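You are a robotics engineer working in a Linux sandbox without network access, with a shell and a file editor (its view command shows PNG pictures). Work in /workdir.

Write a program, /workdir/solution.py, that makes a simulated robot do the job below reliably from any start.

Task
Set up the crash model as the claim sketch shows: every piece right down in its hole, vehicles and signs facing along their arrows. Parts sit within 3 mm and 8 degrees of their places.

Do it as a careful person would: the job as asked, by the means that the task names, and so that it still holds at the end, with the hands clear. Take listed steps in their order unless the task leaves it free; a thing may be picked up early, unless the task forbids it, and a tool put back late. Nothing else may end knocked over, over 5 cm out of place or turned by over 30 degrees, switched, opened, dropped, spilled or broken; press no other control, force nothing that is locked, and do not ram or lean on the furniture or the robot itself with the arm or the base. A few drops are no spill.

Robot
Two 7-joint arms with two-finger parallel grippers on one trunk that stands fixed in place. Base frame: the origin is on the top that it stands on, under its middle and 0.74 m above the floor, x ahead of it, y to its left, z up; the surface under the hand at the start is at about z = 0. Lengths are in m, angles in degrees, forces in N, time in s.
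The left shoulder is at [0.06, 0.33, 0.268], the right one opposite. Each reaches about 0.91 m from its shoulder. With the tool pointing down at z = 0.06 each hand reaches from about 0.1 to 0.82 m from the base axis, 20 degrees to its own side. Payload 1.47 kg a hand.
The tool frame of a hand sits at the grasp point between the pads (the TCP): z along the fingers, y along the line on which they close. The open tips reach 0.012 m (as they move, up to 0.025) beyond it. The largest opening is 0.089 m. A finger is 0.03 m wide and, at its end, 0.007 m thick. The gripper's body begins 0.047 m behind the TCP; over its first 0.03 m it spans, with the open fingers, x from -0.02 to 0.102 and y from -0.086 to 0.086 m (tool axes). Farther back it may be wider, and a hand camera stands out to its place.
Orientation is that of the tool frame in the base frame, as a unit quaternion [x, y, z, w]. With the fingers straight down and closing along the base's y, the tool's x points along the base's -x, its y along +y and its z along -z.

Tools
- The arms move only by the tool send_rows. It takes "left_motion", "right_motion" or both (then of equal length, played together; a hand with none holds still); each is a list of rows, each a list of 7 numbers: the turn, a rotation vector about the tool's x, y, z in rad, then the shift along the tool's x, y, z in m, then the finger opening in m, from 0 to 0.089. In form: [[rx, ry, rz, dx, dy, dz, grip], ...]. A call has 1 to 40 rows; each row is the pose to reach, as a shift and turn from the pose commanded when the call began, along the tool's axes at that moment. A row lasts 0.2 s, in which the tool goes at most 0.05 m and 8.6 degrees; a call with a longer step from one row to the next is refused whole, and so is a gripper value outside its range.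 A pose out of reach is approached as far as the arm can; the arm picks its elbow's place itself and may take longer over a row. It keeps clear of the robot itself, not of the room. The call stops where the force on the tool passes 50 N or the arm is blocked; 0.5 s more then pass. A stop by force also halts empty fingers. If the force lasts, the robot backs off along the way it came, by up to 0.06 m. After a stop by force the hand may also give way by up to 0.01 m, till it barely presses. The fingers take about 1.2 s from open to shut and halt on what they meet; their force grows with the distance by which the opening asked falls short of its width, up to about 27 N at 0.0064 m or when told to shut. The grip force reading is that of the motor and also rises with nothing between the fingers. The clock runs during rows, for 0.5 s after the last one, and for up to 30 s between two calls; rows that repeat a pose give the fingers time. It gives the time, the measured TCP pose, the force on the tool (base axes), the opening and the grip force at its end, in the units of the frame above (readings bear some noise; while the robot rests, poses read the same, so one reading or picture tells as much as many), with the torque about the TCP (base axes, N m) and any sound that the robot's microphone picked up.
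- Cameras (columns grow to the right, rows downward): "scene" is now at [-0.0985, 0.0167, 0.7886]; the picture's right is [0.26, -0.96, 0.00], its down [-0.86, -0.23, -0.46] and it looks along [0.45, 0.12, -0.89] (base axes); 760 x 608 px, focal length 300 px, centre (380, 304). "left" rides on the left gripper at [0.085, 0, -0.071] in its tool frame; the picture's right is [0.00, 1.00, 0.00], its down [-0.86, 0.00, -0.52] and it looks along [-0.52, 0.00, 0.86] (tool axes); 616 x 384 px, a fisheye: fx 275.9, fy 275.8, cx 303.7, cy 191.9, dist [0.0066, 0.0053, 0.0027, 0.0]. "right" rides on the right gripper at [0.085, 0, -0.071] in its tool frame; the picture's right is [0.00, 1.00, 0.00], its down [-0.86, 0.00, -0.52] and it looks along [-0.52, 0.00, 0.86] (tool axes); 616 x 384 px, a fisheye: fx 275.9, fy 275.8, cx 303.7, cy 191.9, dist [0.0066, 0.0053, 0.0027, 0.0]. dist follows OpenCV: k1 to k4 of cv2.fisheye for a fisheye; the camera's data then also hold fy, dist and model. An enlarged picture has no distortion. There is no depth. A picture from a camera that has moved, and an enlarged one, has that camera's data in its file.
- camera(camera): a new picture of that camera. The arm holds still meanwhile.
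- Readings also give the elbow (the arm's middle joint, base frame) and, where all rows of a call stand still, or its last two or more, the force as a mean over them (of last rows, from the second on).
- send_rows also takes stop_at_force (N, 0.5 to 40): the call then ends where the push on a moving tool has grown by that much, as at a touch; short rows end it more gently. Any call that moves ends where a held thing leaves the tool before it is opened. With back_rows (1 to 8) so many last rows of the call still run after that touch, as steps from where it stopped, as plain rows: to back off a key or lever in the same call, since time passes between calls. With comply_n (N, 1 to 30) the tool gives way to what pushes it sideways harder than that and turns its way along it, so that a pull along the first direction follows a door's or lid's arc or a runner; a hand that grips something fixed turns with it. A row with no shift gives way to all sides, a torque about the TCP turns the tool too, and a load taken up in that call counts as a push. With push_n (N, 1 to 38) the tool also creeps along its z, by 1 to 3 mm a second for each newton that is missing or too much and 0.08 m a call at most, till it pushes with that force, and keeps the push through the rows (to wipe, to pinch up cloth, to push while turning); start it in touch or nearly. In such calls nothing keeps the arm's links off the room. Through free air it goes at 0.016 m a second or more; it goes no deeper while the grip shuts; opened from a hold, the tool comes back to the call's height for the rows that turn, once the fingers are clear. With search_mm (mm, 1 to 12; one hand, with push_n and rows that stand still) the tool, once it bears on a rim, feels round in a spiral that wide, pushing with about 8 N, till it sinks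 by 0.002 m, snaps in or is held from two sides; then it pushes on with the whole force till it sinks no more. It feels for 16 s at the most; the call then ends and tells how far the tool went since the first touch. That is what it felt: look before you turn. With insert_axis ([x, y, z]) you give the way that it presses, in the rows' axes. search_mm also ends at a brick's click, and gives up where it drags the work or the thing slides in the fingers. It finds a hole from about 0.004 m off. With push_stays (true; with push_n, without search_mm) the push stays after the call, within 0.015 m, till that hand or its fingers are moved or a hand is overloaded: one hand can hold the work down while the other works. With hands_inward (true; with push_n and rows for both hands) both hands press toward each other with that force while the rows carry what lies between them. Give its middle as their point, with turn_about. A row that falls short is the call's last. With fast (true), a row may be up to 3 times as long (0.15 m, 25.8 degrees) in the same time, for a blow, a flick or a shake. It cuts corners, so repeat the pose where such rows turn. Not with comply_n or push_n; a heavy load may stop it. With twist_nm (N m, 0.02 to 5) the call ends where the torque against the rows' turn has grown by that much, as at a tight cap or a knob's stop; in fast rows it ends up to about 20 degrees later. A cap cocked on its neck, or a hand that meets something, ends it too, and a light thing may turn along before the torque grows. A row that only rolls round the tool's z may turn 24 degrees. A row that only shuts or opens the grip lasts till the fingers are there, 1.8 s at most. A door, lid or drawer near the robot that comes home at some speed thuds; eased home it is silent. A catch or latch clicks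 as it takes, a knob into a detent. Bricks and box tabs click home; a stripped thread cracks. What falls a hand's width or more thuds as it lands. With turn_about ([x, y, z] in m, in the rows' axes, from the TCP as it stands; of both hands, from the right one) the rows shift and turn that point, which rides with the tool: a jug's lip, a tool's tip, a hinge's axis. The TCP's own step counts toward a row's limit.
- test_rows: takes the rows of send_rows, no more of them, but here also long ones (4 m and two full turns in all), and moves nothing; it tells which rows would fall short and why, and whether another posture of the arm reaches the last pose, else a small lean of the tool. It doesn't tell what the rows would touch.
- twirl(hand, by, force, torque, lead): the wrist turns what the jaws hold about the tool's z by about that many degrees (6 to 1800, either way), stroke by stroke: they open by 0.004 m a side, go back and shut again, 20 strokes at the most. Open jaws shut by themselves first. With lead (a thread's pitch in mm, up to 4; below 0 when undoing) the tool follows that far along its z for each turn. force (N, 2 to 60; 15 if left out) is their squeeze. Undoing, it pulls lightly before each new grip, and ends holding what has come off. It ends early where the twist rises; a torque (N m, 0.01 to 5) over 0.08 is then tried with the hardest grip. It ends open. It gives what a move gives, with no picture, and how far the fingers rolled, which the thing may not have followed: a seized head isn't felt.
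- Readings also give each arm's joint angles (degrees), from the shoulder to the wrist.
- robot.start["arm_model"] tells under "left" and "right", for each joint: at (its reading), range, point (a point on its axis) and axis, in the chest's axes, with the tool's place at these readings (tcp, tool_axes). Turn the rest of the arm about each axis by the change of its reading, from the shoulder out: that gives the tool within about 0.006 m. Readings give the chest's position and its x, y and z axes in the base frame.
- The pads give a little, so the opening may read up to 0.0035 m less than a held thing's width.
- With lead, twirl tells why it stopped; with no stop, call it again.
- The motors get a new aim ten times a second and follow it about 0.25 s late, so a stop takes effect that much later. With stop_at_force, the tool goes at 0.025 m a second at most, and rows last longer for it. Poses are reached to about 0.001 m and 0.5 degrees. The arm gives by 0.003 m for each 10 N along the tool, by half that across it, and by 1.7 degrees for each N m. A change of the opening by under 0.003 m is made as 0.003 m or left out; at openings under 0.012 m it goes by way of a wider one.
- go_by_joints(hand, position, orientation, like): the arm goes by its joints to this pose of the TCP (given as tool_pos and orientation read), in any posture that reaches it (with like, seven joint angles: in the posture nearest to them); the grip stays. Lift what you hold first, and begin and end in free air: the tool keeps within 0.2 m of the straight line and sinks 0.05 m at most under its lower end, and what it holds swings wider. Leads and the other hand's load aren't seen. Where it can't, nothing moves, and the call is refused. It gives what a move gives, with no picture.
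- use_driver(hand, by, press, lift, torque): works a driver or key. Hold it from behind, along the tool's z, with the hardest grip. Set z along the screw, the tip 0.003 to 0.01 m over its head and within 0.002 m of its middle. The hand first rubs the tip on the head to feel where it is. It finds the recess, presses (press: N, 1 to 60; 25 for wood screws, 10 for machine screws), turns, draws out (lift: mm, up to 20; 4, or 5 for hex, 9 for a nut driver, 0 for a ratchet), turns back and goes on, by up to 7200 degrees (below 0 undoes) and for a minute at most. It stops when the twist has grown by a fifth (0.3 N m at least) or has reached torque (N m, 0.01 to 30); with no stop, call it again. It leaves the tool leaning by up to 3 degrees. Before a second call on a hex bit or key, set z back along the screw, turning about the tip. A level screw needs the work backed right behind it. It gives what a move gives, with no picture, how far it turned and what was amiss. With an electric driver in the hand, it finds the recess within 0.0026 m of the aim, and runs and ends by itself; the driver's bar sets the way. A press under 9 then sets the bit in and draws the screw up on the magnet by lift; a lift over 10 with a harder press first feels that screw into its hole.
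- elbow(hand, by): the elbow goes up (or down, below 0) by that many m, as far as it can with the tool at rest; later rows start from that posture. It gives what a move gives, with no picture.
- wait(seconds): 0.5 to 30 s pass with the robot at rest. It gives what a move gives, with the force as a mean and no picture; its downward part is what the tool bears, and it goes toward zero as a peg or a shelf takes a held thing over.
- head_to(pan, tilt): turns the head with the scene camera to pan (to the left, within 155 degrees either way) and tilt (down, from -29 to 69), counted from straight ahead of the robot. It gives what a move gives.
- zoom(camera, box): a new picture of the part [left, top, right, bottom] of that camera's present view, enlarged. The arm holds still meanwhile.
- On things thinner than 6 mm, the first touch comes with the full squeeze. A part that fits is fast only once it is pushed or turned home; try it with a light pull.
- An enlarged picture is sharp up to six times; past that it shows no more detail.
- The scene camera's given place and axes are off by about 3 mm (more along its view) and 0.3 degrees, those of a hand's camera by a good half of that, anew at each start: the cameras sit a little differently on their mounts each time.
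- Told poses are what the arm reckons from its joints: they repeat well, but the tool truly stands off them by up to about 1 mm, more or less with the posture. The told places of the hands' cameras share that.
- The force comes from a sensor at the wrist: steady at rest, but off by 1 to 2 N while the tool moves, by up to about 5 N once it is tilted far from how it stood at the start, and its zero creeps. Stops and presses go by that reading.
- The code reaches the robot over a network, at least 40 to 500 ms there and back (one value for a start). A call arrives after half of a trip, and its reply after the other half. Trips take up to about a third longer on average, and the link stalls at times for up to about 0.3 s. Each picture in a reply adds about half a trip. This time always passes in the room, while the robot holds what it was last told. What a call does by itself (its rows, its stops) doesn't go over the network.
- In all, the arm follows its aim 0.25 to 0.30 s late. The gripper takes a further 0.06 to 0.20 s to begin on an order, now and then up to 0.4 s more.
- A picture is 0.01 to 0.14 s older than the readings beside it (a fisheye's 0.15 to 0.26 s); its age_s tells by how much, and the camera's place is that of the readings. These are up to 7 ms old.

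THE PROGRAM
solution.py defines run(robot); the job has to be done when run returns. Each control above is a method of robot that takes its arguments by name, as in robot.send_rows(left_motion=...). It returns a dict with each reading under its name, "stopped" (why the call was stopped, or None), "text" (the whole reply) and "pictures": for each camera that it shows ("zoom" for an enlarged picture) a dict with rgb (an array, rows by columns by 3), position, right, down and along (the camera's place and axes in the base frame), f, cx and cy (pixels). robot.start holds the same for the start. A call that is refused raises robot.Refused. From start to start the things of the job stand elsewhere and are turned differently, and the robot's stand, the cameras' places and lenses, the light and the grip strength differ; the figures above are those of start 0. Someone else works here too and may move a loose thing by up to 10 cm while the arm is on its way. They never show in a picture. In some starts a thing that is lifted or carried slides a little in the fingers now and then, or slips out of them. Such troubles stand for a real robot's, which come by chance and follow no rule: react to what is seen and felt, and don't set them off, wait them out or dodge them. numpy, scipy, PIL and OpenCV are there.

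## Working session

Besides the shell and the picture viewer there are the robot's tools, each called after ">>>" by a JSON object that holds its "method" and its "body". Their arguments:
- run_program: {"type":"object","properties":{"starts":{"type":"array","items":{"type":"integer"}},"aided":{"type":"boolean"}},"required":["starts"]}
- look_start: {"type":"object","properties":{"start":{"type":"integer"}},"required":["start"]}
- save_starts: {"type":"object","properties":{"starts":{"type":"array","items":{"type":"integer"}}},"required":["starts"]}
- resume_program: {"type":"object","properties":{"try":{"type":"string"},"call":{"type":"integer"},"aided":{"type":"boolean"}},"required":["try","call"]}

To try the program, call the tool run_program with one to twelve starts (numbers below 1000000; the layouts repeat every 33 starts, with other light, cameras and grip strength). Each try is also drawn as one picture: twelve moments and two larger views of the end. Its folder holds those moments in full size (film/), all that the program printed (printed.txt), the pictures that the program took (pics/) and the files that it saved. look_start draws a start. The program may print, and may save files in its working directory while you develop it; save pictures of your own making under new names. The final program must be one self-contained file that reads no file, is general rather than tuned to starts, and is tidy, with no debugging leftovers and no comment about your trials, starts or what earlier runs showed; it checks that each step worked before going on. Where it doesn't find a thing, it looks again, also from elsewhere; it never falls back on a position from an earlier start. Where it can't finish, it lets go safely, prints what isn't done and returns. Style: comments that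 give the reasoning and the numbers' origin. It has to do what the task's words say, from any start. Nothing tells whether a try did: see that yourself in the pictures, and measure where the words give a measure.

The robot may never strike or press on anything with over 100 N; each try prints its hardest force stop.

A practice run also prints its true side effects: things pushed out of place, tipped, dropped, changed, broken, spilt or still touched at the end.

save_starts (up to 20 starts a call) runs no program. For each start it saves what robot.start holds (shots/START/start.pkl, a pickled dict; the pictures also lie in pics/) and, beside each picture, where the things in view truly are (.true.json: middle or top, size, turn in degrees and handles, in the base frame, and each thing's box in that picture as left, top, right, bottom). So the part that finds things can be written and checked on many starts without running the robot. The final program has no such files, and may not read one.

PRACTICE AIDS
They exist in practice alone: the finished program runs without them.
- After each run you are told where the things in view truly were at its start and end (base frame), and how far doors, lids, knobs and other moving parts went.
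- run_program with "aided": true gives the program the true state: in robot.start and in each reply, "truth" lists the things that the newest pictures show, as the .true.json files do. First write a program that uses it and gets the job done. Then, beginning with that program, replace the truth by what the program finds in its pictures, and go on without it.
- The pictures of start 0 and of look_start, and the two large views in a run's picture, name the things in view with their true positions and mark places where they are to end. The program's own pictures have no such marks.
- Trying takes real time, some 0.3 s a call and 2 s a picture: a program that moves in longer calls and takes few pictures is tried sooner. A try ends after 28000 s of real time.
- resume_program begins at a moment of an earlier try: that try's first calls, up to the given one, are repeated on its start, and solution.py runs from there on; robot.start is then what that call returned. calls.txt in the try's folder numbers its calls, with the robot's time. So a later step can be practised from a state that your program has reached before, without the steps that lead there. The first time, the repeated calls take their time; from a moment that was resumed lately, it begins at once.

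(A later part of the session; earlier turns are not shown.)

```bash
cd /workdir && cat src/c_vision.py src/d_find.py
```

```text
# ---------------------------------------------------------------- seeing

BINS = (14, 44, 44)


def colour_bins(rgb):
    """Histogram cell by brightness, redness and blueness. Logarithms make shade a mere shift."""
    log = np.log(np.asarray(rgb, np.float32) + 12)
    cells = [(log.mean(-1) - 2.5) / 3.2, (log[..., 0] - log[..., 1] + 1.2) / 3.0, (log[..., 2] - log[..., 1] + 2) / 3.2]
    return np.ravel_multi_index([np.clip(c * n, 0, n - 1).astype(np.int16) for c, n in zip(cells, BINS)], BINS)


def colour_model(index):
    """How a colour may come out under shade, gloss and a camera's colour cast (up to 4 % or so)."""
    random, count = np.random.default_rng(index), 40000
    light = (np.array(list(COLOURS.values())[index]) / 255) ** 2.2 * np.exp(random.normal(-0.3, 0.65, (count, 1)))
    light += np.exp(random.normal(-3.7, 1.3, (count, 1))) * (random.random((count, 1)) < 0.3)
    rgb = 255 * light ** (1 / 2.2) * random.normal(1, 0.025, (count, 3)) + random.normal(0, 1.5, (count, 3))
    counts = np.bincount(colour_bins(np.clip(rgb, 0, 255)), minlength=np.prod(BINS)).reshape(BINS)
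    return gaussian_filter(counts / count, 0.5).ravel()


@lru_cache(None)
def colour_odds():
    """Log odds of each colour, for each histogram cell, against the surroundings: mostly desk and wood."""
    models = np.array([colour_model(index) for index in range(UNKNOWN)])
    around = 0.5 * models[COLOUR_INDEX["desk"]] + 0.2 * models[COLOUR_INDEX["wood"]] + 0.3 * models.mean(0) + 1e-6
    return np.log(np.clip(0.15 + np.vstack([models, 0.85 * around]) / around, 0, 20)).astype(np.float32)


class View:
    """One enlarged (pinhole) picture and what is known to be in it."""

    CELL = 4        # px to a cell of the depth buffer

    def __init__(self, picture, camera, gain):
        self.camera, self.origin = camera, camera[:3, 3]
        self.f, self.middle = picture["f"], np.array([picture["cx"], picture["cy"]]) - 0.5
        rgb = picture["rgb"].astype(np.float32) * np.float32(gain)
        self.size = np.array(rgb.shape[1::-1])
        self.rgb = cv2.GaussianBlur(rgb, (0, 0), 0.8)
        self.bins = colour_bins(cv2.pyrDown(rgb)).astype(np.int32)
        self.drawn = {}
        self.expect([])

    def project(self, points):
        """Pixel and depth of points."""
        local = (points - self.origin) @ self.camera[:3, :3]
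        return local[..., :2] / np.maximum(local[..., 2:], 0.01) * self.f + self.middle, local[..., 2]

    def rays(self, pixels):
        """Rays through pixels, scaled to a depth of 1."""
        flat = (np.asarray(pixels, float) - self.middle) / self.f
        return np.concatenate([flat, np.ones_like(flat[..., :1])], -1) @ self.camera[:3, :3].T

    def sample(self, points):
        """The colours at points, and which of the points show."""
        pixels, depths = self.project(points)
        colours = cv2.remap(self.rgb, pixels[None].astype(np.float32), None, cv2.INTER_LINEAR)[0]
        return colours, self.shows(pixels, depths)

    def draw(self, shape, T):
        """Depth and colour of a thing for each cell of the picture."""
        key = id(shape), T.tobytes()
        if key not in self.drawn:
            cells = self.size // self.CELL
            depth, colour = np.full(cells[::-1], np.inf, np.float32), np.full(cells[::-1], UNKNOWN, np.int8)
            origin = carry(inverse(T), self.origin)
            for solid in shape.solids:
                pixels, depths = self.project(carry(T, solid.corners))
                low = np.clip(pixels.min(0) // self.CELL, 0, cells).astype(int)
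                high = np.clip(pixels.max(0) // self.CELL + 1, 0, cells).astype(int)
                if depths.max() > 0.01 and (high > low).all():
                    part = np.s_[low[1]:high[1], low[0]:high[0]]
                    centres = (grid(range(low[1], high[1]), range(low[0], high[0]))[:, ::-1] + 0.5) * self.CELL - 0.5
                    t = solid.enter(origin, self.rays(centres) @ T[:3, :3]).reshape(depth[part].shape)
                    colour[part][t < depth[part]] = solid.colour
                    depth[part] = np.minimum(depth[part], t)
            self.drawn[key] = depth, colour, shape
        return self.drawn[key][:2]

    def expect(self, things):
        """Sets the other things, as (shape, pose): they hide what is behind them and explain their colours."""
        depth = np.full((self.size // self.CELL)[::-1], 9, np.float32)
        colour = np.full(depth.shape, UNKNOWN, np.int8)
        for shape, T in things:
            its_depth, its_colour = self.draw(shape, T)
            colour = np.where(its_depth < depth, its_colour, colour)
            depth = np.minimum(depth, its_depth)
        self.depth, self.behind = cv2.erode(depth, np.ones((3, 3))), colour
        self.explained = np.zeros(self.bins.shape, np.float32)
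        for index in set(np.unique(colour)) - {UNKNOWN}:
            near = cv2.dilate((colour == index).astype(np.uint8), np.ones((3, 3)))
            near = cv2.resize(near, self.bins.shape[::-1], interpolation=cv2.INTER_NEAREST)
            self.explained = np.maximum(self.explained, near * colour_odds()[index][self.bins])
        self.maps = {}

    def evidence(self, index, blur=0):
        """A colour's log odds over the picture (at half size), less what the expected things account for."""
        if (index, blur) not in self.maps:
            if blur:
                self.maps[index, blur] = cv2.GaussianBlur(self.evidence(index), (0, 0), blur / 2)
            else:
                self.maps[index, blur] = np.maximum(colour_odds()[index][self.bins] - self.explained, -1.9)
        return self.maps[index, blur]

    def shows(self, pixels, depths, margin=0):
        """Which points lie in the picture and are not hidden by an expected thing."""
        inside = ((pixels >= margin) & (pixels <= self.size - 1 - margin)).all(-1) & (depths > 0.02)
        cells = (np.clip(pixels, 0, self.size // self.CELL * self.CELL - 1) / self.CELL).astype(int)
        slack = 2 * MM + 3 * self.CELL * depths / self.f        # a surface mustn't hide what rests on it
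        return inside & (depths < self.depth[cells[..., 1], cells[..., 0]] + slack)

    def colour_score(self, shape, poses, blur=0):
        """For each pose, the evidence summed over what would show of the thing, in px."""
        if len(poses) > 1500:        # spares memory
            return np.concatenate([self.colour_score(shape, poses[k:k + 1500], blur) for k in range(0, len(poses), 1500)])
        centres = carry(poses, shape.centre)
        towards = np.einsum("nij,ni->nj", poses[:, :3, :3], self.origin - centres)
        used, which = np.unique(np.argmax(towards @ DIRECTIONS.T, 1), return_inverse=True)
        points, colours, areas = (np.array(column) for column in zip(*map(shape.aspect, used)))
        pixels, depths = self.project(carry(poses, points[which]))
        present, layers = np.unique(colours, return_inverse=True)
        stack = np.array([self.evidence(index, blur) for index in present])
        halves = np.clip(pixels / 2 + 0.5, 0, np.array(self.bins.shape[::-1]) - 1).astype(int)
        values = stack[layers.reshape(colours.shape)[which], halves[..., 1], halves[..., 0]]
        return (values * self.shows(pixels, depths)).mean(1) * areas[which] * (self.f / depths.mean(1)) ** 2

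    def outline(self, shape, T, most):
        """Points on the visible colour borders of a thing: place, outward normal in the picture, solids."""
        rows, owner = shape.edges
        origin = carry(inverse(T), self.origin)
        sight = rows[:, :3] - origin
        pixels, depths = self.project(carry(T, rows[:, :3]))
        rim = (sight * rows[:, 6:9]).sum(1) * (sight * rows[:, 9:12]).sum(1) < 0
        chosen = np.flatnonzero(rim & self.shows(pixels, depths, 6))
        chosen = chosen[np.linspace(0, len(chosen) - 1, min(len(chosen), 2 * most)).astype(int)]
        rows, owner, pixels, depths = rows[chosen], owner[chosen], pixels[chosen], depths[chosen]
        along = self.project(carry(T, rows[:, :3] + 0.1 * MM * rows[:, 3:6]))[0] - pixels
        normals = unit(along[:, ::-1] * [1, -1])
        inward = np.array([solid.corners.mean(0) for solid in shape.solids])[owner] - rows[:, :3]
        inward = self.project(carry(T, rows[:, :3] + 0.01 * inward))[0] - pixels
        normals *= -np.sign((normals * inward).sum(1))[:, None]
        # Rays 1.5 px to either side tell which colours meet there, and whether the point is covered.
        _, inner = shape.cast(origin, self.rays(pixels - 1.5 * normals) @ T[:3, :3])
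        beyond, outer = shape.cast(origin, self.rays(pixels + 1.5 * normals) @ T[:3, :3])
        slack = 1.5 * MM + 4 * depths / self.f
        good = (inner == owner) & (beyond > depths - slack) & (shape.colours[inner] != shape.colours[outer])
        return rows[good, :3], normals[good], inner[good], outer[good]

    def edges(self, shape, T, reach, most=300):
        """Looks up to `reach` px across the outline for the colour step that suits it best.

        Gives the points (in the thing's frame), their normals, the pixels found, their weights and solids.
        """
        points, normals, inner, outer = self.outline(shape, T, most)
        if len(points) < 3:
            return points[:0], normals[:0], normals[:0], np.zeros(0), inner[:0]
        pixels = self.project(carry(T, points))[0]
        steps = np.arange(-reach - 4, reach + 5)
        lines = (pixels[:, None] + steps[:, None] * normals[:, None]).astype(np.float32)
        sideways = (1.5 * normals[:, None, ::-1] * [1, -1]).astype(np.float32)
        profile = sum(cv2.remap(self.rgb, lines + k * sideways, None, cv2.INTER_LINEAR, borderMode=cv2.BORDER_REPLICATE)
                      for k in (-1, 0, 1)) / 3
        bins = colour_bins(profile)
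        odds = colour_odds()
        belongs = np.tanh((odds[shape.colours[inner, None], bins] - odds[shape.colours[outer, None], bins]) / 2)
        suits = (belongs[:, 1:-7] + belongs[:, 2:-6] - belongs[:, 6:-2] - belongs[:, 7:-1]) / 4
        root = np.sqrt(profile + 12)        # evens out the steps in light and in shade
        slope = norm(root[:, 2:] - root[:, :-2])
        before, here, after = slope[:, 2:-4], slope[:, 3:-3], slope[:, 4:-2]
        merit = 0.5 * np.log(np.minimum(here, 2.0) + 0.05) + 1.5 * suits - (steps[4:-4] / reach) ** 2
        merit[(here < before) | (here < after)] = -np.inf
        best = np.arange(len(points)), merit.argmax(1)
        curve = np.minimum(before[best] - 2 * here[best] + after[best], -1e-6)
        offset = steps[4:-4][best[1]] + np.clip((before[best] - after[best]) / (2 * curve), -0.5, 0.5)
        weight = np.clip((here[best] - 0.15) / 0.5, 0, 1) * np.clip(0.7 + 1.5 * suits[best], 0.1, 1)
        return points, normals, pixels + offset[:, None] * normals, weight * np.isfinite(merit[best]), inner


def stiffness(shift, spin, axes=np.eye(3)):
    """Information matrix of a pose from its spreads along and about the given axes."""
    both = np.kron(np.eye(2), axes)
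    return both @ np.diag(1 / np.concatenate([np.broadcast_to(shift, 3), np.broadcast_to(spin, 3)]) ** 2) @ both.T


def fit_edges(shape, T, views, prior, reaches=(10, 5, 3), anchor=None, gap_below=None):
    """Fits a pose to the edges in some views (Gauss-Newton, with outliers faded out).

    `prior` is the information that holds it to `anchor` (T if left out). `gap_below` gives a pose's
    gap to what it rests on, and the point of touch. Returns the pose, the share of the outline
    that met an edge, and the covariance.
    """
    anchor = T if anchor is None else anchor
    loose = COLOUR_INDEX["green"]        # a tree's crown is lumpy by about 0.7 mm
    for reach in reaches:
        found = [view.edges(shape, T, reach) for view in views]
        for width in (reach, reach / 2, max(reach / 4, 1.0)):
            centre = carry(T, shape.centre)
            off = np.concatenate([centre - carry(anchor, shape.centre), turn_of(T[:3, :3] @ anchor[:3, :3].T)])
            H, g, met, total = prior.copy(), prior @ off, 0.0, 0
            for view, (points, normals, targets, weight, inner) in zip(views, found):
                placed = carry(T, points)
                pixels, depths = view.project(placed)
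                miss = ((pixels - targets) * normals).sum(1)
                tip = -((pixels - view.middle) * normals).sum(1, keepdims=True)
                push = np.hstack([view.f * normals, tip]) / depths[:, None] @ view.camera[:3, :3].T
                J = np.hstack([push, np.cross(placed - centre, push)])
                scatter = np.hypot(0.5, np.where(shape.colours[inner] == loose, 0.7, 0.12) * MM * view.f / depths)
                w = weight / (1 + (miss / (width * 1.5 * scatter)) ** 2) ** 2
                w /= scatter ** 2 * max(1, len(miss) / 25)        # neighbours err alike: 25 count as independent
                H += J.T @ (J * w[:, None])
                g += J.T @ (w * miss)
                met += np.minimum(2 * weight, 1) @ np.exp(-0.5 * (miss / (1.7 * scatter)) ** 2)
                total += len(miss)
            if gap_below:
                gap, touch = gap_below(T)
                J = np.concatenate([Z, np.cross(touch - centre, Z)])
                w = 1 / (0.7 * MM) ** 2 / (1 + (gap / (6 * MM)) ** 2) ** 2
                H += w * np.outer(J, J)
                g += w * gap * J
            T = nudged(T, -np.linalg.solve(H, g), centre)
    return T, met / max(total, 20), np.linalg.inv(H)


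def climb(view, shape, T, shift, spin, blur, rounds=3):
    """Improves a pose by its colour score: random steps of the given spreads, then ever smaller."""
    random = np.random.default_rng(0)
    spread = np.concatenate([np.broadcast_to(shift, 3), np.broadcast_to(spin, 3)])
    for k in range(rounds):
        steps = random.normal(size=(150, 6)) * spread * 0.6 ** k
        steps[0] = 0
        poses = nudged(T, steps, carry(T, shape.centre))
        scores = view.colour_score(shape, poses, blur)
        T = poses[np.argmax(scores)]
    return T, scores.max()


# ---------------------------------------------------------------- finding pieces

VEHICLES = ("car", "pickup", "van", "bus")
SIGNS = ("stop sign", "speed sign", "school sign")
# What gives each kind away: colours, the height (mm) of that part's middle, and its radius (mm).
LANDMARKS = {
    "car": (["red"], 12, 14), "pickup": (["blue"], 13, 14), "van": (["white"], 16, 15), "bus": (["yellow"], 18, 16),
    "marker": (["pink"], 45, 6), "hydrant": (["red"], 12, 7), "barrel": (["orange"], 14, 7),
    "stop sign": (["red", "grey"], 52, 8), "speed sign": (["white", "grey"], 52, 8),
    "school sign": (["yellow", "grey"], 52, 8), "tree": (["green"], 40, 14), "lamp": (["cream", "black"], 62, 5),
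}


def is_round(kind):
    return kind not in VEHICLES + SIGNS


def spread_out(directions, apart):
    kept = []
    for direction in directions:
        if all(direction @ other < np.cos(apart) for other in kept):
            kept.append(direction)
    return kept


@lru_cache(None)
def postures(kind, any_way):
    """Rotations in which a piece can rest on a flat top, or, with any_way, lean on something."""
    shape = SHAPES[kind]
    volumes = np.array([solid.hull.volume for solid in shape.solids])
    mass_centre = volumes @ np.array([solid.corners.mean(0) for solid in shape.solids]) / volumes.sum()
    planes = ConvexHull(shape.corners).equations
    heights = -(planes[:, :3] @ mass_centre + planes[:, 3])
    feet = mass_centre + heights[:, None] * planes[:, :3]
    stable = (feet @ planes[:, :3].T + planes[:, 3]).max(1) < 0.2 * MM        # the weight falls within that face
    downs = [-Z, *planes[stable, :3][np.argsort(heights[stable])], *(sphere(50) if any_way else [])]
    if is_round(kind):        # rolling about its axis hardly changes its looks
        downs = [np.array([np.hypot(d[0], d[1]), 0, d[2]]) for d in downs]
    rotations = []
    for down in spread_out(downs, 12 * DEG):
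        upright = Rotation.align_vectors([-Z], [down])[0].as_matrix()
        yaws = [0] if is_round(kind) and abs(down[2]) > 0.99 else np.arange(0, 360, 20 if any_way else 15)
        rotations += [turn(Z * yaw * DEG) @ upright for yaw in yaws]
    return np.array(rotations)


class Ground:
    """The desk with the slabs (board and holders) on it."""

    def __init__(self, slabs):
        self.slabs = [(inverse(T), shape.corners.max(0)[:2], T[2, 3]) for shape, T in slabs]

    def height(self, points, inset=1.5 * MM):
        height = np.zeros(points.shape[:-1])
        for back, half, top in self.slabs:
            height[(np.abs(carry(back, points)[..., :2]) < half - inset).all(-1)] = top
        return height

    def seated(self, T):
        """Whether a piece stands with its peg sunk into a slab."""
        top = self.height(T[None, :3, 3])[0]
        return top > 0 and T[2, 2] > 0.97 and T[2, 3] < top + PEG_LENGTH / 2

    def gap_below(self, shape):
        """A function that gives a pose's least gap to the ground and the point where that is."""
        skin = np.vstack([shape.corners, shape.edges[0][::8, :3]])

        def gap(T):
            points = T[None, :3, 3] if self.seated(T) else carry(T, skin)
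            gaps = points[:, 2] - self.height(points)
            return gaps.min(), points[np.argmin(gaps)]
        return gap


def peaks(view, kind, allowed, count):
    """Pixels where the kind's landmark colours gather; `allowed` tells which places to search."""
    colours, height, radius = LANDMARKS[kind]
    found = []
    rays = view.rays((grid(*map(range, view.depth.shape))[:, ::-1] + 0.5) * view.CELL - 0.5)
    mask = np.zeros(len(rays), bool)
    for z in (10 * MM, height * MM + BOARD_TOP):
        depths = (z - view.origin[2]) / np.minimum(rays[:, 2], -1e-3)
        mask |= allowed(view.origin + rays * depths[:, None]) & (depths < view.depth.ravel() + 0.02)
    if not mask.any():
        return found
    size = radius * MM * view.f / np.median(depths[mask]) / view.CELL
    for colour in colours:
        evidence = cv2.resize(np.maximum(view.evidence(COLOUR_INDEX[colour]), -0.3), view.depth.shape[::-1],
                              interpolation=cv2.INTER_AREA)
        blob = cv2.GaussianBlur(evidence, (0, 0), 0.6 * size) - 0.7 * cv2.GaussianBlur(evidence, (0, 0), 2 * size)
        tops = (blob == cv2.dilate(blob, np.ones((2 * int(size) + 3,) * 2))) & mask.reshape(blob.shape) & (blob > 0.12)
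        order = np.argsort(-blob[tops])[:count]
        found += list((np.argwhere(tops)[order, ::-1] + 0.5) * view.CELL)
    return found


def guesses(view, kind, ground, pixel, any_way, keep):
    """The likeliest poses of a piece whose landmark shows near that pixel, with their colour scores."""
    shape, (_, height, radius) = SHAPES[kind], LANDMARKS[kind]
    R, landmark, ray = postures(kind, any_way), Z * height * MM, view.rays(pixel)
    sunk = R[:, 2, 2] > 0.999
    rest = -(R[:, 2] @ shape.corners.T).min(1)
    R = np.concatenate([R, R, R[sunk]])
    z = np.concatenate([rest, rest + HOLDER_TOP, np.full(sunk.sum(), HOLDER_TOP + MM)])
    on_slab = np.arange(len(R)) >= len(rest)
    marks = view.origin + ray * ((z + (R @ landmark)[:, 2] - view.origin[2]) / ray[2])[:, None]
    poses = pose(R, marks - R @ landmark)
    poses = poses[~on_slab | (ground.height(carry(poses, shape.centre), -10 * MM) > 0)]
    reach = radius * MM * (0.9 if kind in VEHICLES else 0.6)
    px = view.f / norm(marks[0] - view.origin)
    poses = np.concatenate([shifted(poses, step) for step in grid((-reach, 0, reach), (-reach, 0, reach), (0,))])
    scores = view.colour_score(shape, poses, round(0.3 * reach * px, 0))
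    best = []
    while len(best) < keep and scores.max() > 0:
        T = poses[np.argmax(scores)]
        scores[(angle_between(poses, T) < 35 * DEG) & (np.abs(poses[:, 2, 3] - T[2, 3]) < 8 * MM)] = 0
        best.append(climb(view, shape, T, [0.4 * reach, 0.4 * reach, MM], [4 * DEG, 4 * DEG, 8 * DEG], round(MM * px, 0)))
    return best


def settle(views, kind, ground, T, rough=True):
    """Measures a resting piece from a guess: its pose, the share of its outline seen, its covariance."""
    shape = SHAPES[kind]
    px = MM * views[-1].f / norm(T[:3, 3] - views[-1].origin)
    reaches = [int(np.clip(mm * px, 2, 24)) for mm in ((3.5, 2, 1, 0.7) if rough else (2, 1, 0.7))]
    return fit_edges(shape, T, views, stiffness(8 * MM, 12 * DEG), reaches, gap_below=ground.gap_below(shape))
```

```bash
cd /workdir && cat src/e_body.py src/f_world.py
```

```text
# ---------------------------------------------------------------- the robot's body

SIDES = {"left": 1, "right": -1}
# Links and joint ranges of the arms, as robot.start["arm_model"] tells them.
UPPER_ARM, FOREARM, HAND = np.array([[0.0525, 0, 0.293], [-0.0775, 0, 0.3425], [-0.076, 0, 0.2468]])
JOINT_LOW = np.radians([-175, -116, -175, -3, -175, -95, -175])
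JOINT_HIGH = np.radians([175, 118, 175, 181, 175, 178, 175])
CAMERA = pose(np.column_stack([Y, unit([-0.856, 0, -0.517]), unit([-0.517, 0, 0.856])]), (0.085, 0, -0.071))
FULLY_OPEN = 0.0889


def shoulder(hand):
    return np.array([0.06, 0.33 * SIDES[hand], 0.268])


def about(axis, angles):
    return turn(np.multiply.outer(angles, axis))


def forward(hand, q):
    """Tool poses for rows of joint angles, and the balls (centres, radii) that enclose the arm's links."""
    s, q = -SIDES[hand], np.asarray(q).T
    R2 = about(Z, s * q[0]) @ about(Y, q[1])
    R3 = R2 @ about(Z, s * q[2])
    R4 = R3 @ about(Y, q[3])
    R6 = R4 @ about(Z, s * q[4]) @ about(Y, q[5])
    elbow = shoulder(hand) + R3 @ UPPER_ARM
    wrist = elbow + R4 @ FOREARM
    tool = pose(R6 @ about(Z, s * q[6] + np.pi), wrist + R6 @ HAND)
    balls = [shoulder(hand) + R2 @ Z * d for d in (0.08, 0.14, 0.2)] + [elbow]
    balls += [elbow + R4 @ (FOREARM[0], 0, d) for d in np.arange(0.04, 0.31, 0.05)] + [wrist]
    balls += [carry(tool, -Z * d) for d in (0.27, 0.235, 0.2, 0.165)]
    return tool, np.stack(balls, -2)


# Radii of these balls: upper arm, elbow, forearm, wrist, and the hand's shank.
LINK_RADII = np.array([0.075] * 3 + [0.085] + [0.055] * 6 + [0.07] + [0.045] * 4)
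BEYOND_ELBOW = np.s_[4:]


def arm_postures(hand, T):
    """All joint angles that reach a tool pose, with the last joint in steps of 3 degrees.

    That joint fixes the wrist's place, its distance the elbow's bend, and the wrist's cross axis,
    which stands square to the forearm, the plane of the arm.
    """
    s = -SIDES[hand]
    q7 = np.radians(np.arange(-171, 172, 3))
    R6 = T[:3, :3] @ about(Z, -s * q7 - np.pi)
    span = T[:3, 3] - R6 @ HAND - shoulder(hand)
    bend = (norm(span) ** 2 - UPPER_ARM @ UPPER_ARM - FOREARM @ FOREARM) / (2 * norm(UPPER_ARM) * norm(FOREARM))
    q4 = np.arccos(np.clip(bend, -1, 1)) + np.arctan2(*UPPER_ARM[::2]) - np.arctan2(*FOREARM[::2])
    E = about(Y, q4)
    own, line, cross_axis = unit(UPPER_ARM + E @ FOREARM), unit(span), R6[:, :, 1]
    own_side = np.cross(Y, own)
    along = (cross_axis * line).sum(1)
    square = cross_axis - along[:, None] * line
    cosine = -(E[:, :, 2] * own).sum(1) * along / ((E[:, :, 2] * own_side).sum(1) * norm(square) + 1e-12)
    possible = (np.abs(bend) < 0.98) & (np.abs(cosine) < 1)
    found = []
    for swing, lean in product((1, -1), repeat=2):
        sine = swing * np.sqrt(np.maximum(1 - cosine ** 2, 0))
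        side = cosine[:, None] * unit(square) + sine[:, None] * np.cross(line, unit(square))
        R3 = np.stack([side, np.cross(line, side), line], 2) @ np.stack([own_side, 0 * own + Y, own], 1)
        M = np.swapaxes(R3 @ E, 1, 2) @ R6
        found.append(np.column_stack([
            s * np.arctan2(lean * R3[:, 1, 2], lean * R3[:, 0, 2]), lean * np.arccos(np.clip(R3[:, 2, 2], -1, 1)),
            s * np.arctan2(lean * R3[:, 2, 1], -lean * R3[:, 2, 0]), q4,
            s * np.arctan2(-M[:, 0, 1], M[:, 1, 1]), np.arctan2(-M[:, 2, 0], M[:, 2, 2]), q7])[possible])
    q = np.vstack(found)
    return q[((q > JOINT_LOW + 6 * DEG) & (q < JOINT_HIGH - 6 * DEG)).all(1)]


def fingertip(opening):
    """How far the tips reach beyond the TCP: the fingers swing on 55 mm links."""
    return np.sqrt(0.055 ** 2 - (0.035465 - (FULLY_OPEN - opening) / 2) ** 2) - 0.03004


PAD_WIDTH, PAD_LENGTH, PAD_CORNER = 30 * MM, 39 * MM, 4 * MM


def finger_parts(opening):
    """Pads first, then their links (mm, tool frame), as measured from pictures."""
    y, tip = opening / 2 / MM, fingertip(opening) / MM
    pad = np.vstack([lathe((4, 0), sides=12)[:, :2] + (x, tip - 4) for x in (-11, 11)] + [grid((-15, 15), (tip - 39,))])

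    def link(half, *joints):
        discs = np.vstack([lathe((r, 0), sides=8)[:, :2] + (at_y, at_z) for at_y, at_z, r in joints])
        return prism(discs, (-half, half))[:, [1, 0, 2]]

    root, knee, knuckle = (y + 11, tip - 46, 8), (y + 25, tip - 61, 7), (0.73 * y + 47, tip - 80, 7)
    finger = [prism(pad, (y, y + 7)), box((-8, 8), (y + 7, y + 13), (tip - 48, tip - 10)), link(8, root, knee),
              link(7, knee, knuckle), link(14, root, (20, -72, 8)), link(7, knuckle, (35, -85, 8))]
    return [("black", part * (1, side, 1)) for part in finger for side in (1, -1)]


HAND_PARTS = [("white", np.vstack([box((-22, 22), (-50, 50), (-47,)), box((-33, 33), (-50, 50), (-110,)), lathe((38, -150))])),
              ("black", box((-55, -30), (-15, 15), (-120, -80))), ("black", box((70, 102), (-22, 22), (-100, -65))),
              ("black", np.vstack([box((30, 40), (-15, 15), (-130, -115)), box((80, 90), (-15, 15), (-105, -90))]))]


@lru_cache(None)
def gripper_shape(opening_mm, with_camera):
    return Shape(finger_parts(opening_mm * MM) + HAND_PARTS[:4 if with_camera else 1])


@lru_cache(None)
def gripper_balls(opening_mm, fine):
    """Points on the gripper's edges and faces (or just its corners), and the room that each is to have."""
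    points, room = [], []
    for k, solid in enumerate(gripper_shape(opening_mm, True).solids):
        pitch, margin = (4 * MM, 0) if k < 4 else (9 * MM, 2 * MM) if k < 12 else (11 * MM, 6 * MM)
        skin = solid.corners
        if fine:
            inner = grid(*(np.linspace(a, b, int((b - a) / pitch) + 2) for a, b in zip(skin.min(0), skin.max(0))))
            depth = (inner @ solid.planes[:, :3].T + solid.planes[:, 3]).max(1)
            skin = np.vstack([skin, solid.edge_points(pitch)[:, :3], inner[(depth < 1e-5) & (depth > -pitch / 2)]])
        skin = skin[np.unique(np.round(skin / (0.6 * pitch if k > 1 else MM)), axis=0, return_index=True)[1]]
        points.append(skin)
        room.append(np.full(len(skin), margin))
    return np.vstack(points), np.concatenate(room)


def arm_shape(balls):
    """The arm's links as white solids, for what they hide in a picture."""
    skins = (balls[:, None] + 1.1 * LINK_RADII[:, None, None] * sphere(20)) / MM
    return Shape([("white", skins[list(link)].reshape(-1, 3)) for link in ((0, 2), (2, 3), (3, 4), (4, 9), (10, 11), (11, 14))])


# The arms' pedestals and the head's mast, which leans back to the scene camera.
PEDESTALS = [("white", lathe(*rings) + (60, y, 0)) for y in (330, -330)
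             for rings in (((64, 0), (64, 12)), ((47, 0), (47, 170)), ((75, 170), (85, 270), (60, 335)))]
MAST = [("grey", lathe((56, 0), (56, 12))), ("black", box((-35, 65), (-32, 32), (0, 90))),
        ("grey", np.vstack([box((-30, 30), (-25, 25), (60,)), box((-170, -110), (-25, 25), (680,))]))]
TRUNK = Shape(PEDESTALS + MAST)


# ---------------------------------------------------------------- what stands where

# The pieces, in the order of the leaflet's steps.
KIT = ["car", "pickup", "van", "bus", "marker", "hydrant", "barrel", "barrel",
       "stop sign", "stop sign", "speed sign", "school sign", "tree", "tree", "lamp"]


class Thing:
    """A shape with its pose, which is None while the thing is lost."""

    def __init__(self, kind, shape, T=None):
        self.kind, self.shape, self.T = kind, shape, T
        self.measured = False       # by a hand camera, from close by
        self.place = None           # the Place that it has been checked to sit in
        self.tries = 0

    @property
    def centre(self):
        return carry(self.T, self.shape.centre)


class Place:
    """A hole of the board with a heading in quarter turns; `kind` is what the sketch wants there."""

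    def __init__(self, hole, quarters, kind=None):
        self.hole, self.kind = hole, kind
        self.on_board = HOLE_POSES[hole] @ pose(turn(Z * quarters * np.pi / 2))


def block(T, half, disc=0.0, ball=0.0):
    """An obstacle: a box with its upright edges rounded by `disc`, grown all round by `ball`."""
    return T, np.array(half, float), disc, ball


def rod(a, b, radius):
    a, b = np.asarray(a, float), np.asarray(b, float)
    return block(pose(frame_along(unit(b - a)), (a + b) / 2), (0, 0, norm(b - a) / 2), ball=radius)


@lru_cache(None)
def blocks_of(shape):
    """A thing's first three solids and its largest ones, each as a box or a cylinder."""
    if shape in (SKETCH, LEAFLET):
        return [block(SHEET @ pose(position=(0, 0.148, -0.05)), (0.21, 0.15, 0.05))]
    blocks = []
    for k, solid in enumerate(shape.solids):
        low, high = solid.corners.min(0), solid.corners.max(0)
        half = (high - low) / 2
        if half.min() > MM and (k < 3 or (len(shape.solids) < 8 and solid.hull.volume > 2e-7)):
            radius = norm((solid.corners - (low + high) / 2)[:, :2]).max()
            is_disc = radius < 1.05 * half[:2].min()
            blocks.append(block(pose(position=(low + high) / 2), half, half[:2].min() * is_disc))
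    return blocks


def clearance(blocks, points, radii=0.0, enough=0.03):
    """Least distance (up to `enough`) from each set of balls (..., n, 3) to some obstacles."""
    least = np.full(points.shape[:-2], enough)
    flat = points.reshape(-1, 3).astype(np.float32)
    if not len(flat):
        return least
    low, high = flat.min(0) - enough - np.max(radii), flat.max(0) + enough + np.max(radii)
    for T, half, disc, ball in blocks:
        extent = np.abs(T[:3, :3]) @ half + ball
        if (T[:3, 3] + extent > low).all() and (T[:3, 3] - extent < high).all():
            local = T[:3, :3].T.astype(np.float32) @ flat.T
            x, y, z = np.abs(local - np.float32(T[:3, 3] @ T[:3, :3])[:, None]) - np.float32(half - (disc, disc, 0))[:, None]
            side = np.hypot(np.maximum(x, 0), np.maximum(y, 0)) + np.minimum(np.maximum(x, y), 0) - disc
            distance = np.hypot(np.maximum(side, 0), np.maximum(z, 0)) + np.minimum(np.maximum(side, z), 0)
            least = np.minimum(least, (distance.reshape(points.shape[:-1]) - ball - radii).min(-1))
    return least


TRUNK_BLOCKS = [block(pose(position=(0, 0, 0.006)), (0.056, 0.056, 0.006), 0.056),
                block(pose(position=(0.015, 0, 0.045)), (0.05, 0.032, 0.045)), rod((0, 0, 0.06), (-0.14, 0, 0.68), 0.04)]
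for _hand in SIDES:
    TRUNK_BLOCKS += [block(pose(position=shoulder(_hand) * (1, 1, 0) + Z * z), (r, r, h), r)
                     for r, z, h in ((0.064, 0.006, 0.006), (0.05, 0.09, 0.09), (0.08, 0.25, 0.08))]


class World:
    def __init__(self):
        self.board = Thing("board", BOARD)
        self.holders = [Thing("holder", HOLDER), Thing("holder", HOLDER)]
        self.sketch, self.leaflet = Thing("sketch", SKETCH), Thing("leaflet", LEAFLET)
        self.pieces = [Thing(kind, SHAPES[kind]) for kind in KIT]
        self.places = []
        self.middle = 0.0       # y of the desk's middle

    def known(self, but=()):
        things = [self.board, *self.holders, self.sketch, self.leaflet, *self.pieces]
        return [thing for thing in things if thing.T is not None and thing not in but]

    def ground(self):
        return Ground([(slab.shape, slab.T) for slab in (self.board, *self.holders) if slab.T is not None])

    def on_desk(self, points):
        """Which points are over the part of the desk that lies before the stands."""
        inside = (points[:, 0] > -0.08) & (points[:, 0] < 0.7) & (np.abs(points[:, 1] - self.middle) < 0.63)
        for stand in (self.sketch, self.leaflet):
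            if stand.T is not None:
                local = carry(inverse(stand.T), points)
                inside &= (np.abs(local[:, 0]) > 0.2) | (local[:, 1] < 0.03 + 0.55 * local[:, 2])
        return inside

    def obstacles(self, but=()):
        """The things on the desk, the desk, the counter to its right, and what stands behind it."""
        edge = self.middle - 0.6
        blocks = [block(pose(position=(0, 0, -1)), (2, 2, 1)), block(pose(position=(1.8, 0, 0)), (1, 2, 1)),
                  block(pose(position=(0, edge - 1, 0)), (2, 1, 0.17)),
                  block(pose(position=(0, edge - 1.08, 0)), (2, 1, 0.36))]
        for thing in self.known(but):
            doubt = 3 * MM if thing in self.pieces and not thing.measured else 0.0
            blocks += [(thing.T @ T, half, disc, doubt) for T, half, disc, _ in blocks_of(thing.shape)]
        return blocks

    def shift(self, slab, T):
        """Gives a slab a new pose; what stands on it goes along."""
        if slab.T is not None:
            under = Ground([(slab.shape, slab.T)])
            for piece in self.pieces:
                if piece.T is not None and under.height(piece.centre[None])[0] > 0:
                    piece.T = T @ inverse(slab.T) @ piece.T
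        slab.T = T


def flat_pose(thing, x, y, yaw):
    height = {"board": BOARD_TOP, "holder": HOLDER_TOP}.get(thing.kind, 0.0)
    return pose(about(Z, yaw), np.stack(np.broadcast_arrays(x, y, height), -1))


def fit_flat(views, thing, T, reaches):
    """Fits the board, a holder or a stand, which all stand level, to its edges."""
    level = flat_pose(thing, *T[:2, 3], yaw_of(T))
    return fit_edges(thing.shape, T, views, stiffness([0.02, 0.02, 2 * MM], [0.3 * DEG, 0.3 * DEG, 5 * DEG]), reaches, level)[:2]


def find_flat(view, thing, xs, ys, yaws):
    """Searches these places and headings for the board, a holder or a stand; gives a pose and its edge share."""
    shape = LEAFLET_AND_DESK if thing.kind == "leaflet" else thing.shape
    poses = flat_pose(thing, *grid(xs, ys, yaws).T)
    px = MM * view.f / norm(poses[len(poses) // 2, :3, 3] - view.origin)
    scores = view.colour_score(shape, poses, round(6 * px))
    fits = []
    for _ in range(3):
        T = poses[np.argmax(scores)]
        scores[(norm(poses[:, :3, 3] - T[:3, 3]) < 0.04) & (angle_between(poses, T) < 20 * DEG)] = -np.inf
        T, score = climb(view, shape, T, [0.012, 0.012, 0], [0, 0, 4 * DEG], round(2 * px), rounds=4)
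        T, share = fit_flat([view], thing, T, [int(np.clip(mm * px, 3, 24)) for mm in (14, 8, 4, 2)])
        fits.append((share * view.colour_score(shape, T[None])[0], T, share))
    return max(fits, key=lambda fit: fit[0])[1:]


def colour_cast(view, board_pose):
    """Gains that even out a camera's colour cast, from the board's greys; None if too few show."""
    points = grid(np.arange(-175, 176, 5.0), np.arange(-130, 131, 5.0), (0,)) * MM
    paint = BOARD.colours[BOARD.cast(points + Z * 0.01, -Z)[1]]
    seen, shows = view.sample(carry(board_pose, points))
    usable = shows & np.isin(paint, [COLOUR_INDEX[name] for name in ("road", "paving", "white")]) & (seen.max(1) < 235)
    if usable.sum() < 100:
        return None
    ratios = np.log(np.array(list(COLOURS.values()))[paint[usable]] / (seen[usable] + 1))
    return np.exp(np.median(ratios - ratios.mean(1, keepdims=True), 0))


def read_sketch(view, T):
    """The places that the sketch shows, or None if any symbol or arrow is in doubt.

    Each symbol is tried on each hole in each heading. Its merit is by how much it matches the
    picture better than the bare map does; the kit is then matched to the holes as a whole.
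    """
    palette, plain = np.array(list(COLOURS.values()), float), Shape(printed(street_map(*MAP_COLOURS)))

    def bare(points):
        return palette[np.minimum(plain.colours[plain.cast(points + Z * 0.01, -Z)[1]], UNKNOWN - 1)]

    everywhere = grid(np.arange(-175, 176, 5.0), np.arange(-130, 131, 5.0), (0,)) * MM
    seen, shows = view.sample(carry(T @ MAP, everywhere))
    if shows.mean() < 0.9:
        return None
    gain = np.median(bare(everywhere)[shows] / (seen[shows] + 1), 0)
    merits, matches = {}, {}
    for kind in set(KIT):
        points, colours = symbol(kind)
        headings = [Place(hole, quarters).on_board for hole in range(len(HOLES)) for quarters in range(4)]
        on_map = carry(np.array(headings), points).reshape(-1, 3)
        seen = gain * np.vstack([view.sample(carry(T @ MAP, part))[0] for part in np.array_split(on_map, 10)])
        drawn = np.minimum(norm(seen.reshape(len(HOLES), 4, -1, 3) - palette[colours]), 90)
        blank = np.minimum(norm(seen - bare(on_map)), 90).reshape(drawn.shape)
        merits[kind], matches[kind] = (blank - drawn).sum(2), (drawn < 60).mean(2)
    places = []
    for k, hole in zip(*linear_sum_assignment([merits[kind].max(1) for kind in KIT], maximize=True)):
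        kind = KIT[k]
        order = np.argsort(-merits[kind][hole])
        lead = merits[kind][hole, order[0]] - merits[kind][hole, order[1]]
        log("read", kind, HOLES[hole], order[0], "match %.2f lead %.0f" % (matches[kind][hole, order[0]], lead))  #dbg
        if matches[kind][hole, order[0]] < 0.5 or (not is_round(kind) and lead < 1500):        # an arrow's head gives 5000
            return None
        places.append(Place(hole, order[0], kind))
    return places


def sightings(view, kind, ground, allowed, any_way=False, count=3):
    """Poses in which a kind of piece may show in a view, as (trust, pose), best first."""
    found = []
    for pixel in peaks(view, kind, allowed, count):
        options = guesses(view, kind, ground, pixel, any_way, 5 if any_way else 4)
        for T, score in options:
            if score > 0.5 * options[0][1] and evidence_for(view, kind, T) > 0.15:
                T, share, _ = settle([view], kind, ground, T)
                if allowed(carry(T, SHAPES[kind].centre)[None])[0]:
                    found.append((trust(view, kind, ground, T, share), T))
    return sorted(found, key=lambda sighting: -sighting[0])


def evidence_for(view, kind, T):
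    """The mean colour evidence over a piece's whole outline area; what is hidden counts as nothing."""
    shape = SHAPES[kind]
    centre = carry(T, shape.centre)
    area = shape.aspect(int(np.argmax(DIRECTIONS @ (T[:3, :3].T @ (view.origin - centre)))))[2]
    return view.colour_score(shape, T[None])[0] / (area * (view.f / view.project(centre)[1]) ** 2)


def trust(view, kind, ground, T, share):
    """From 0 to 1: the edges must fit, the colours agree, and the piece rest on something."""
    gap = ground.gap_below(SHAPES[kind])(T)[0]
    return share * np.clip(0.5 + 0.35 * evidence_for(view, kind, T), 0, 1) / (1 + (gap / (9 * MM)) ** 4)
```

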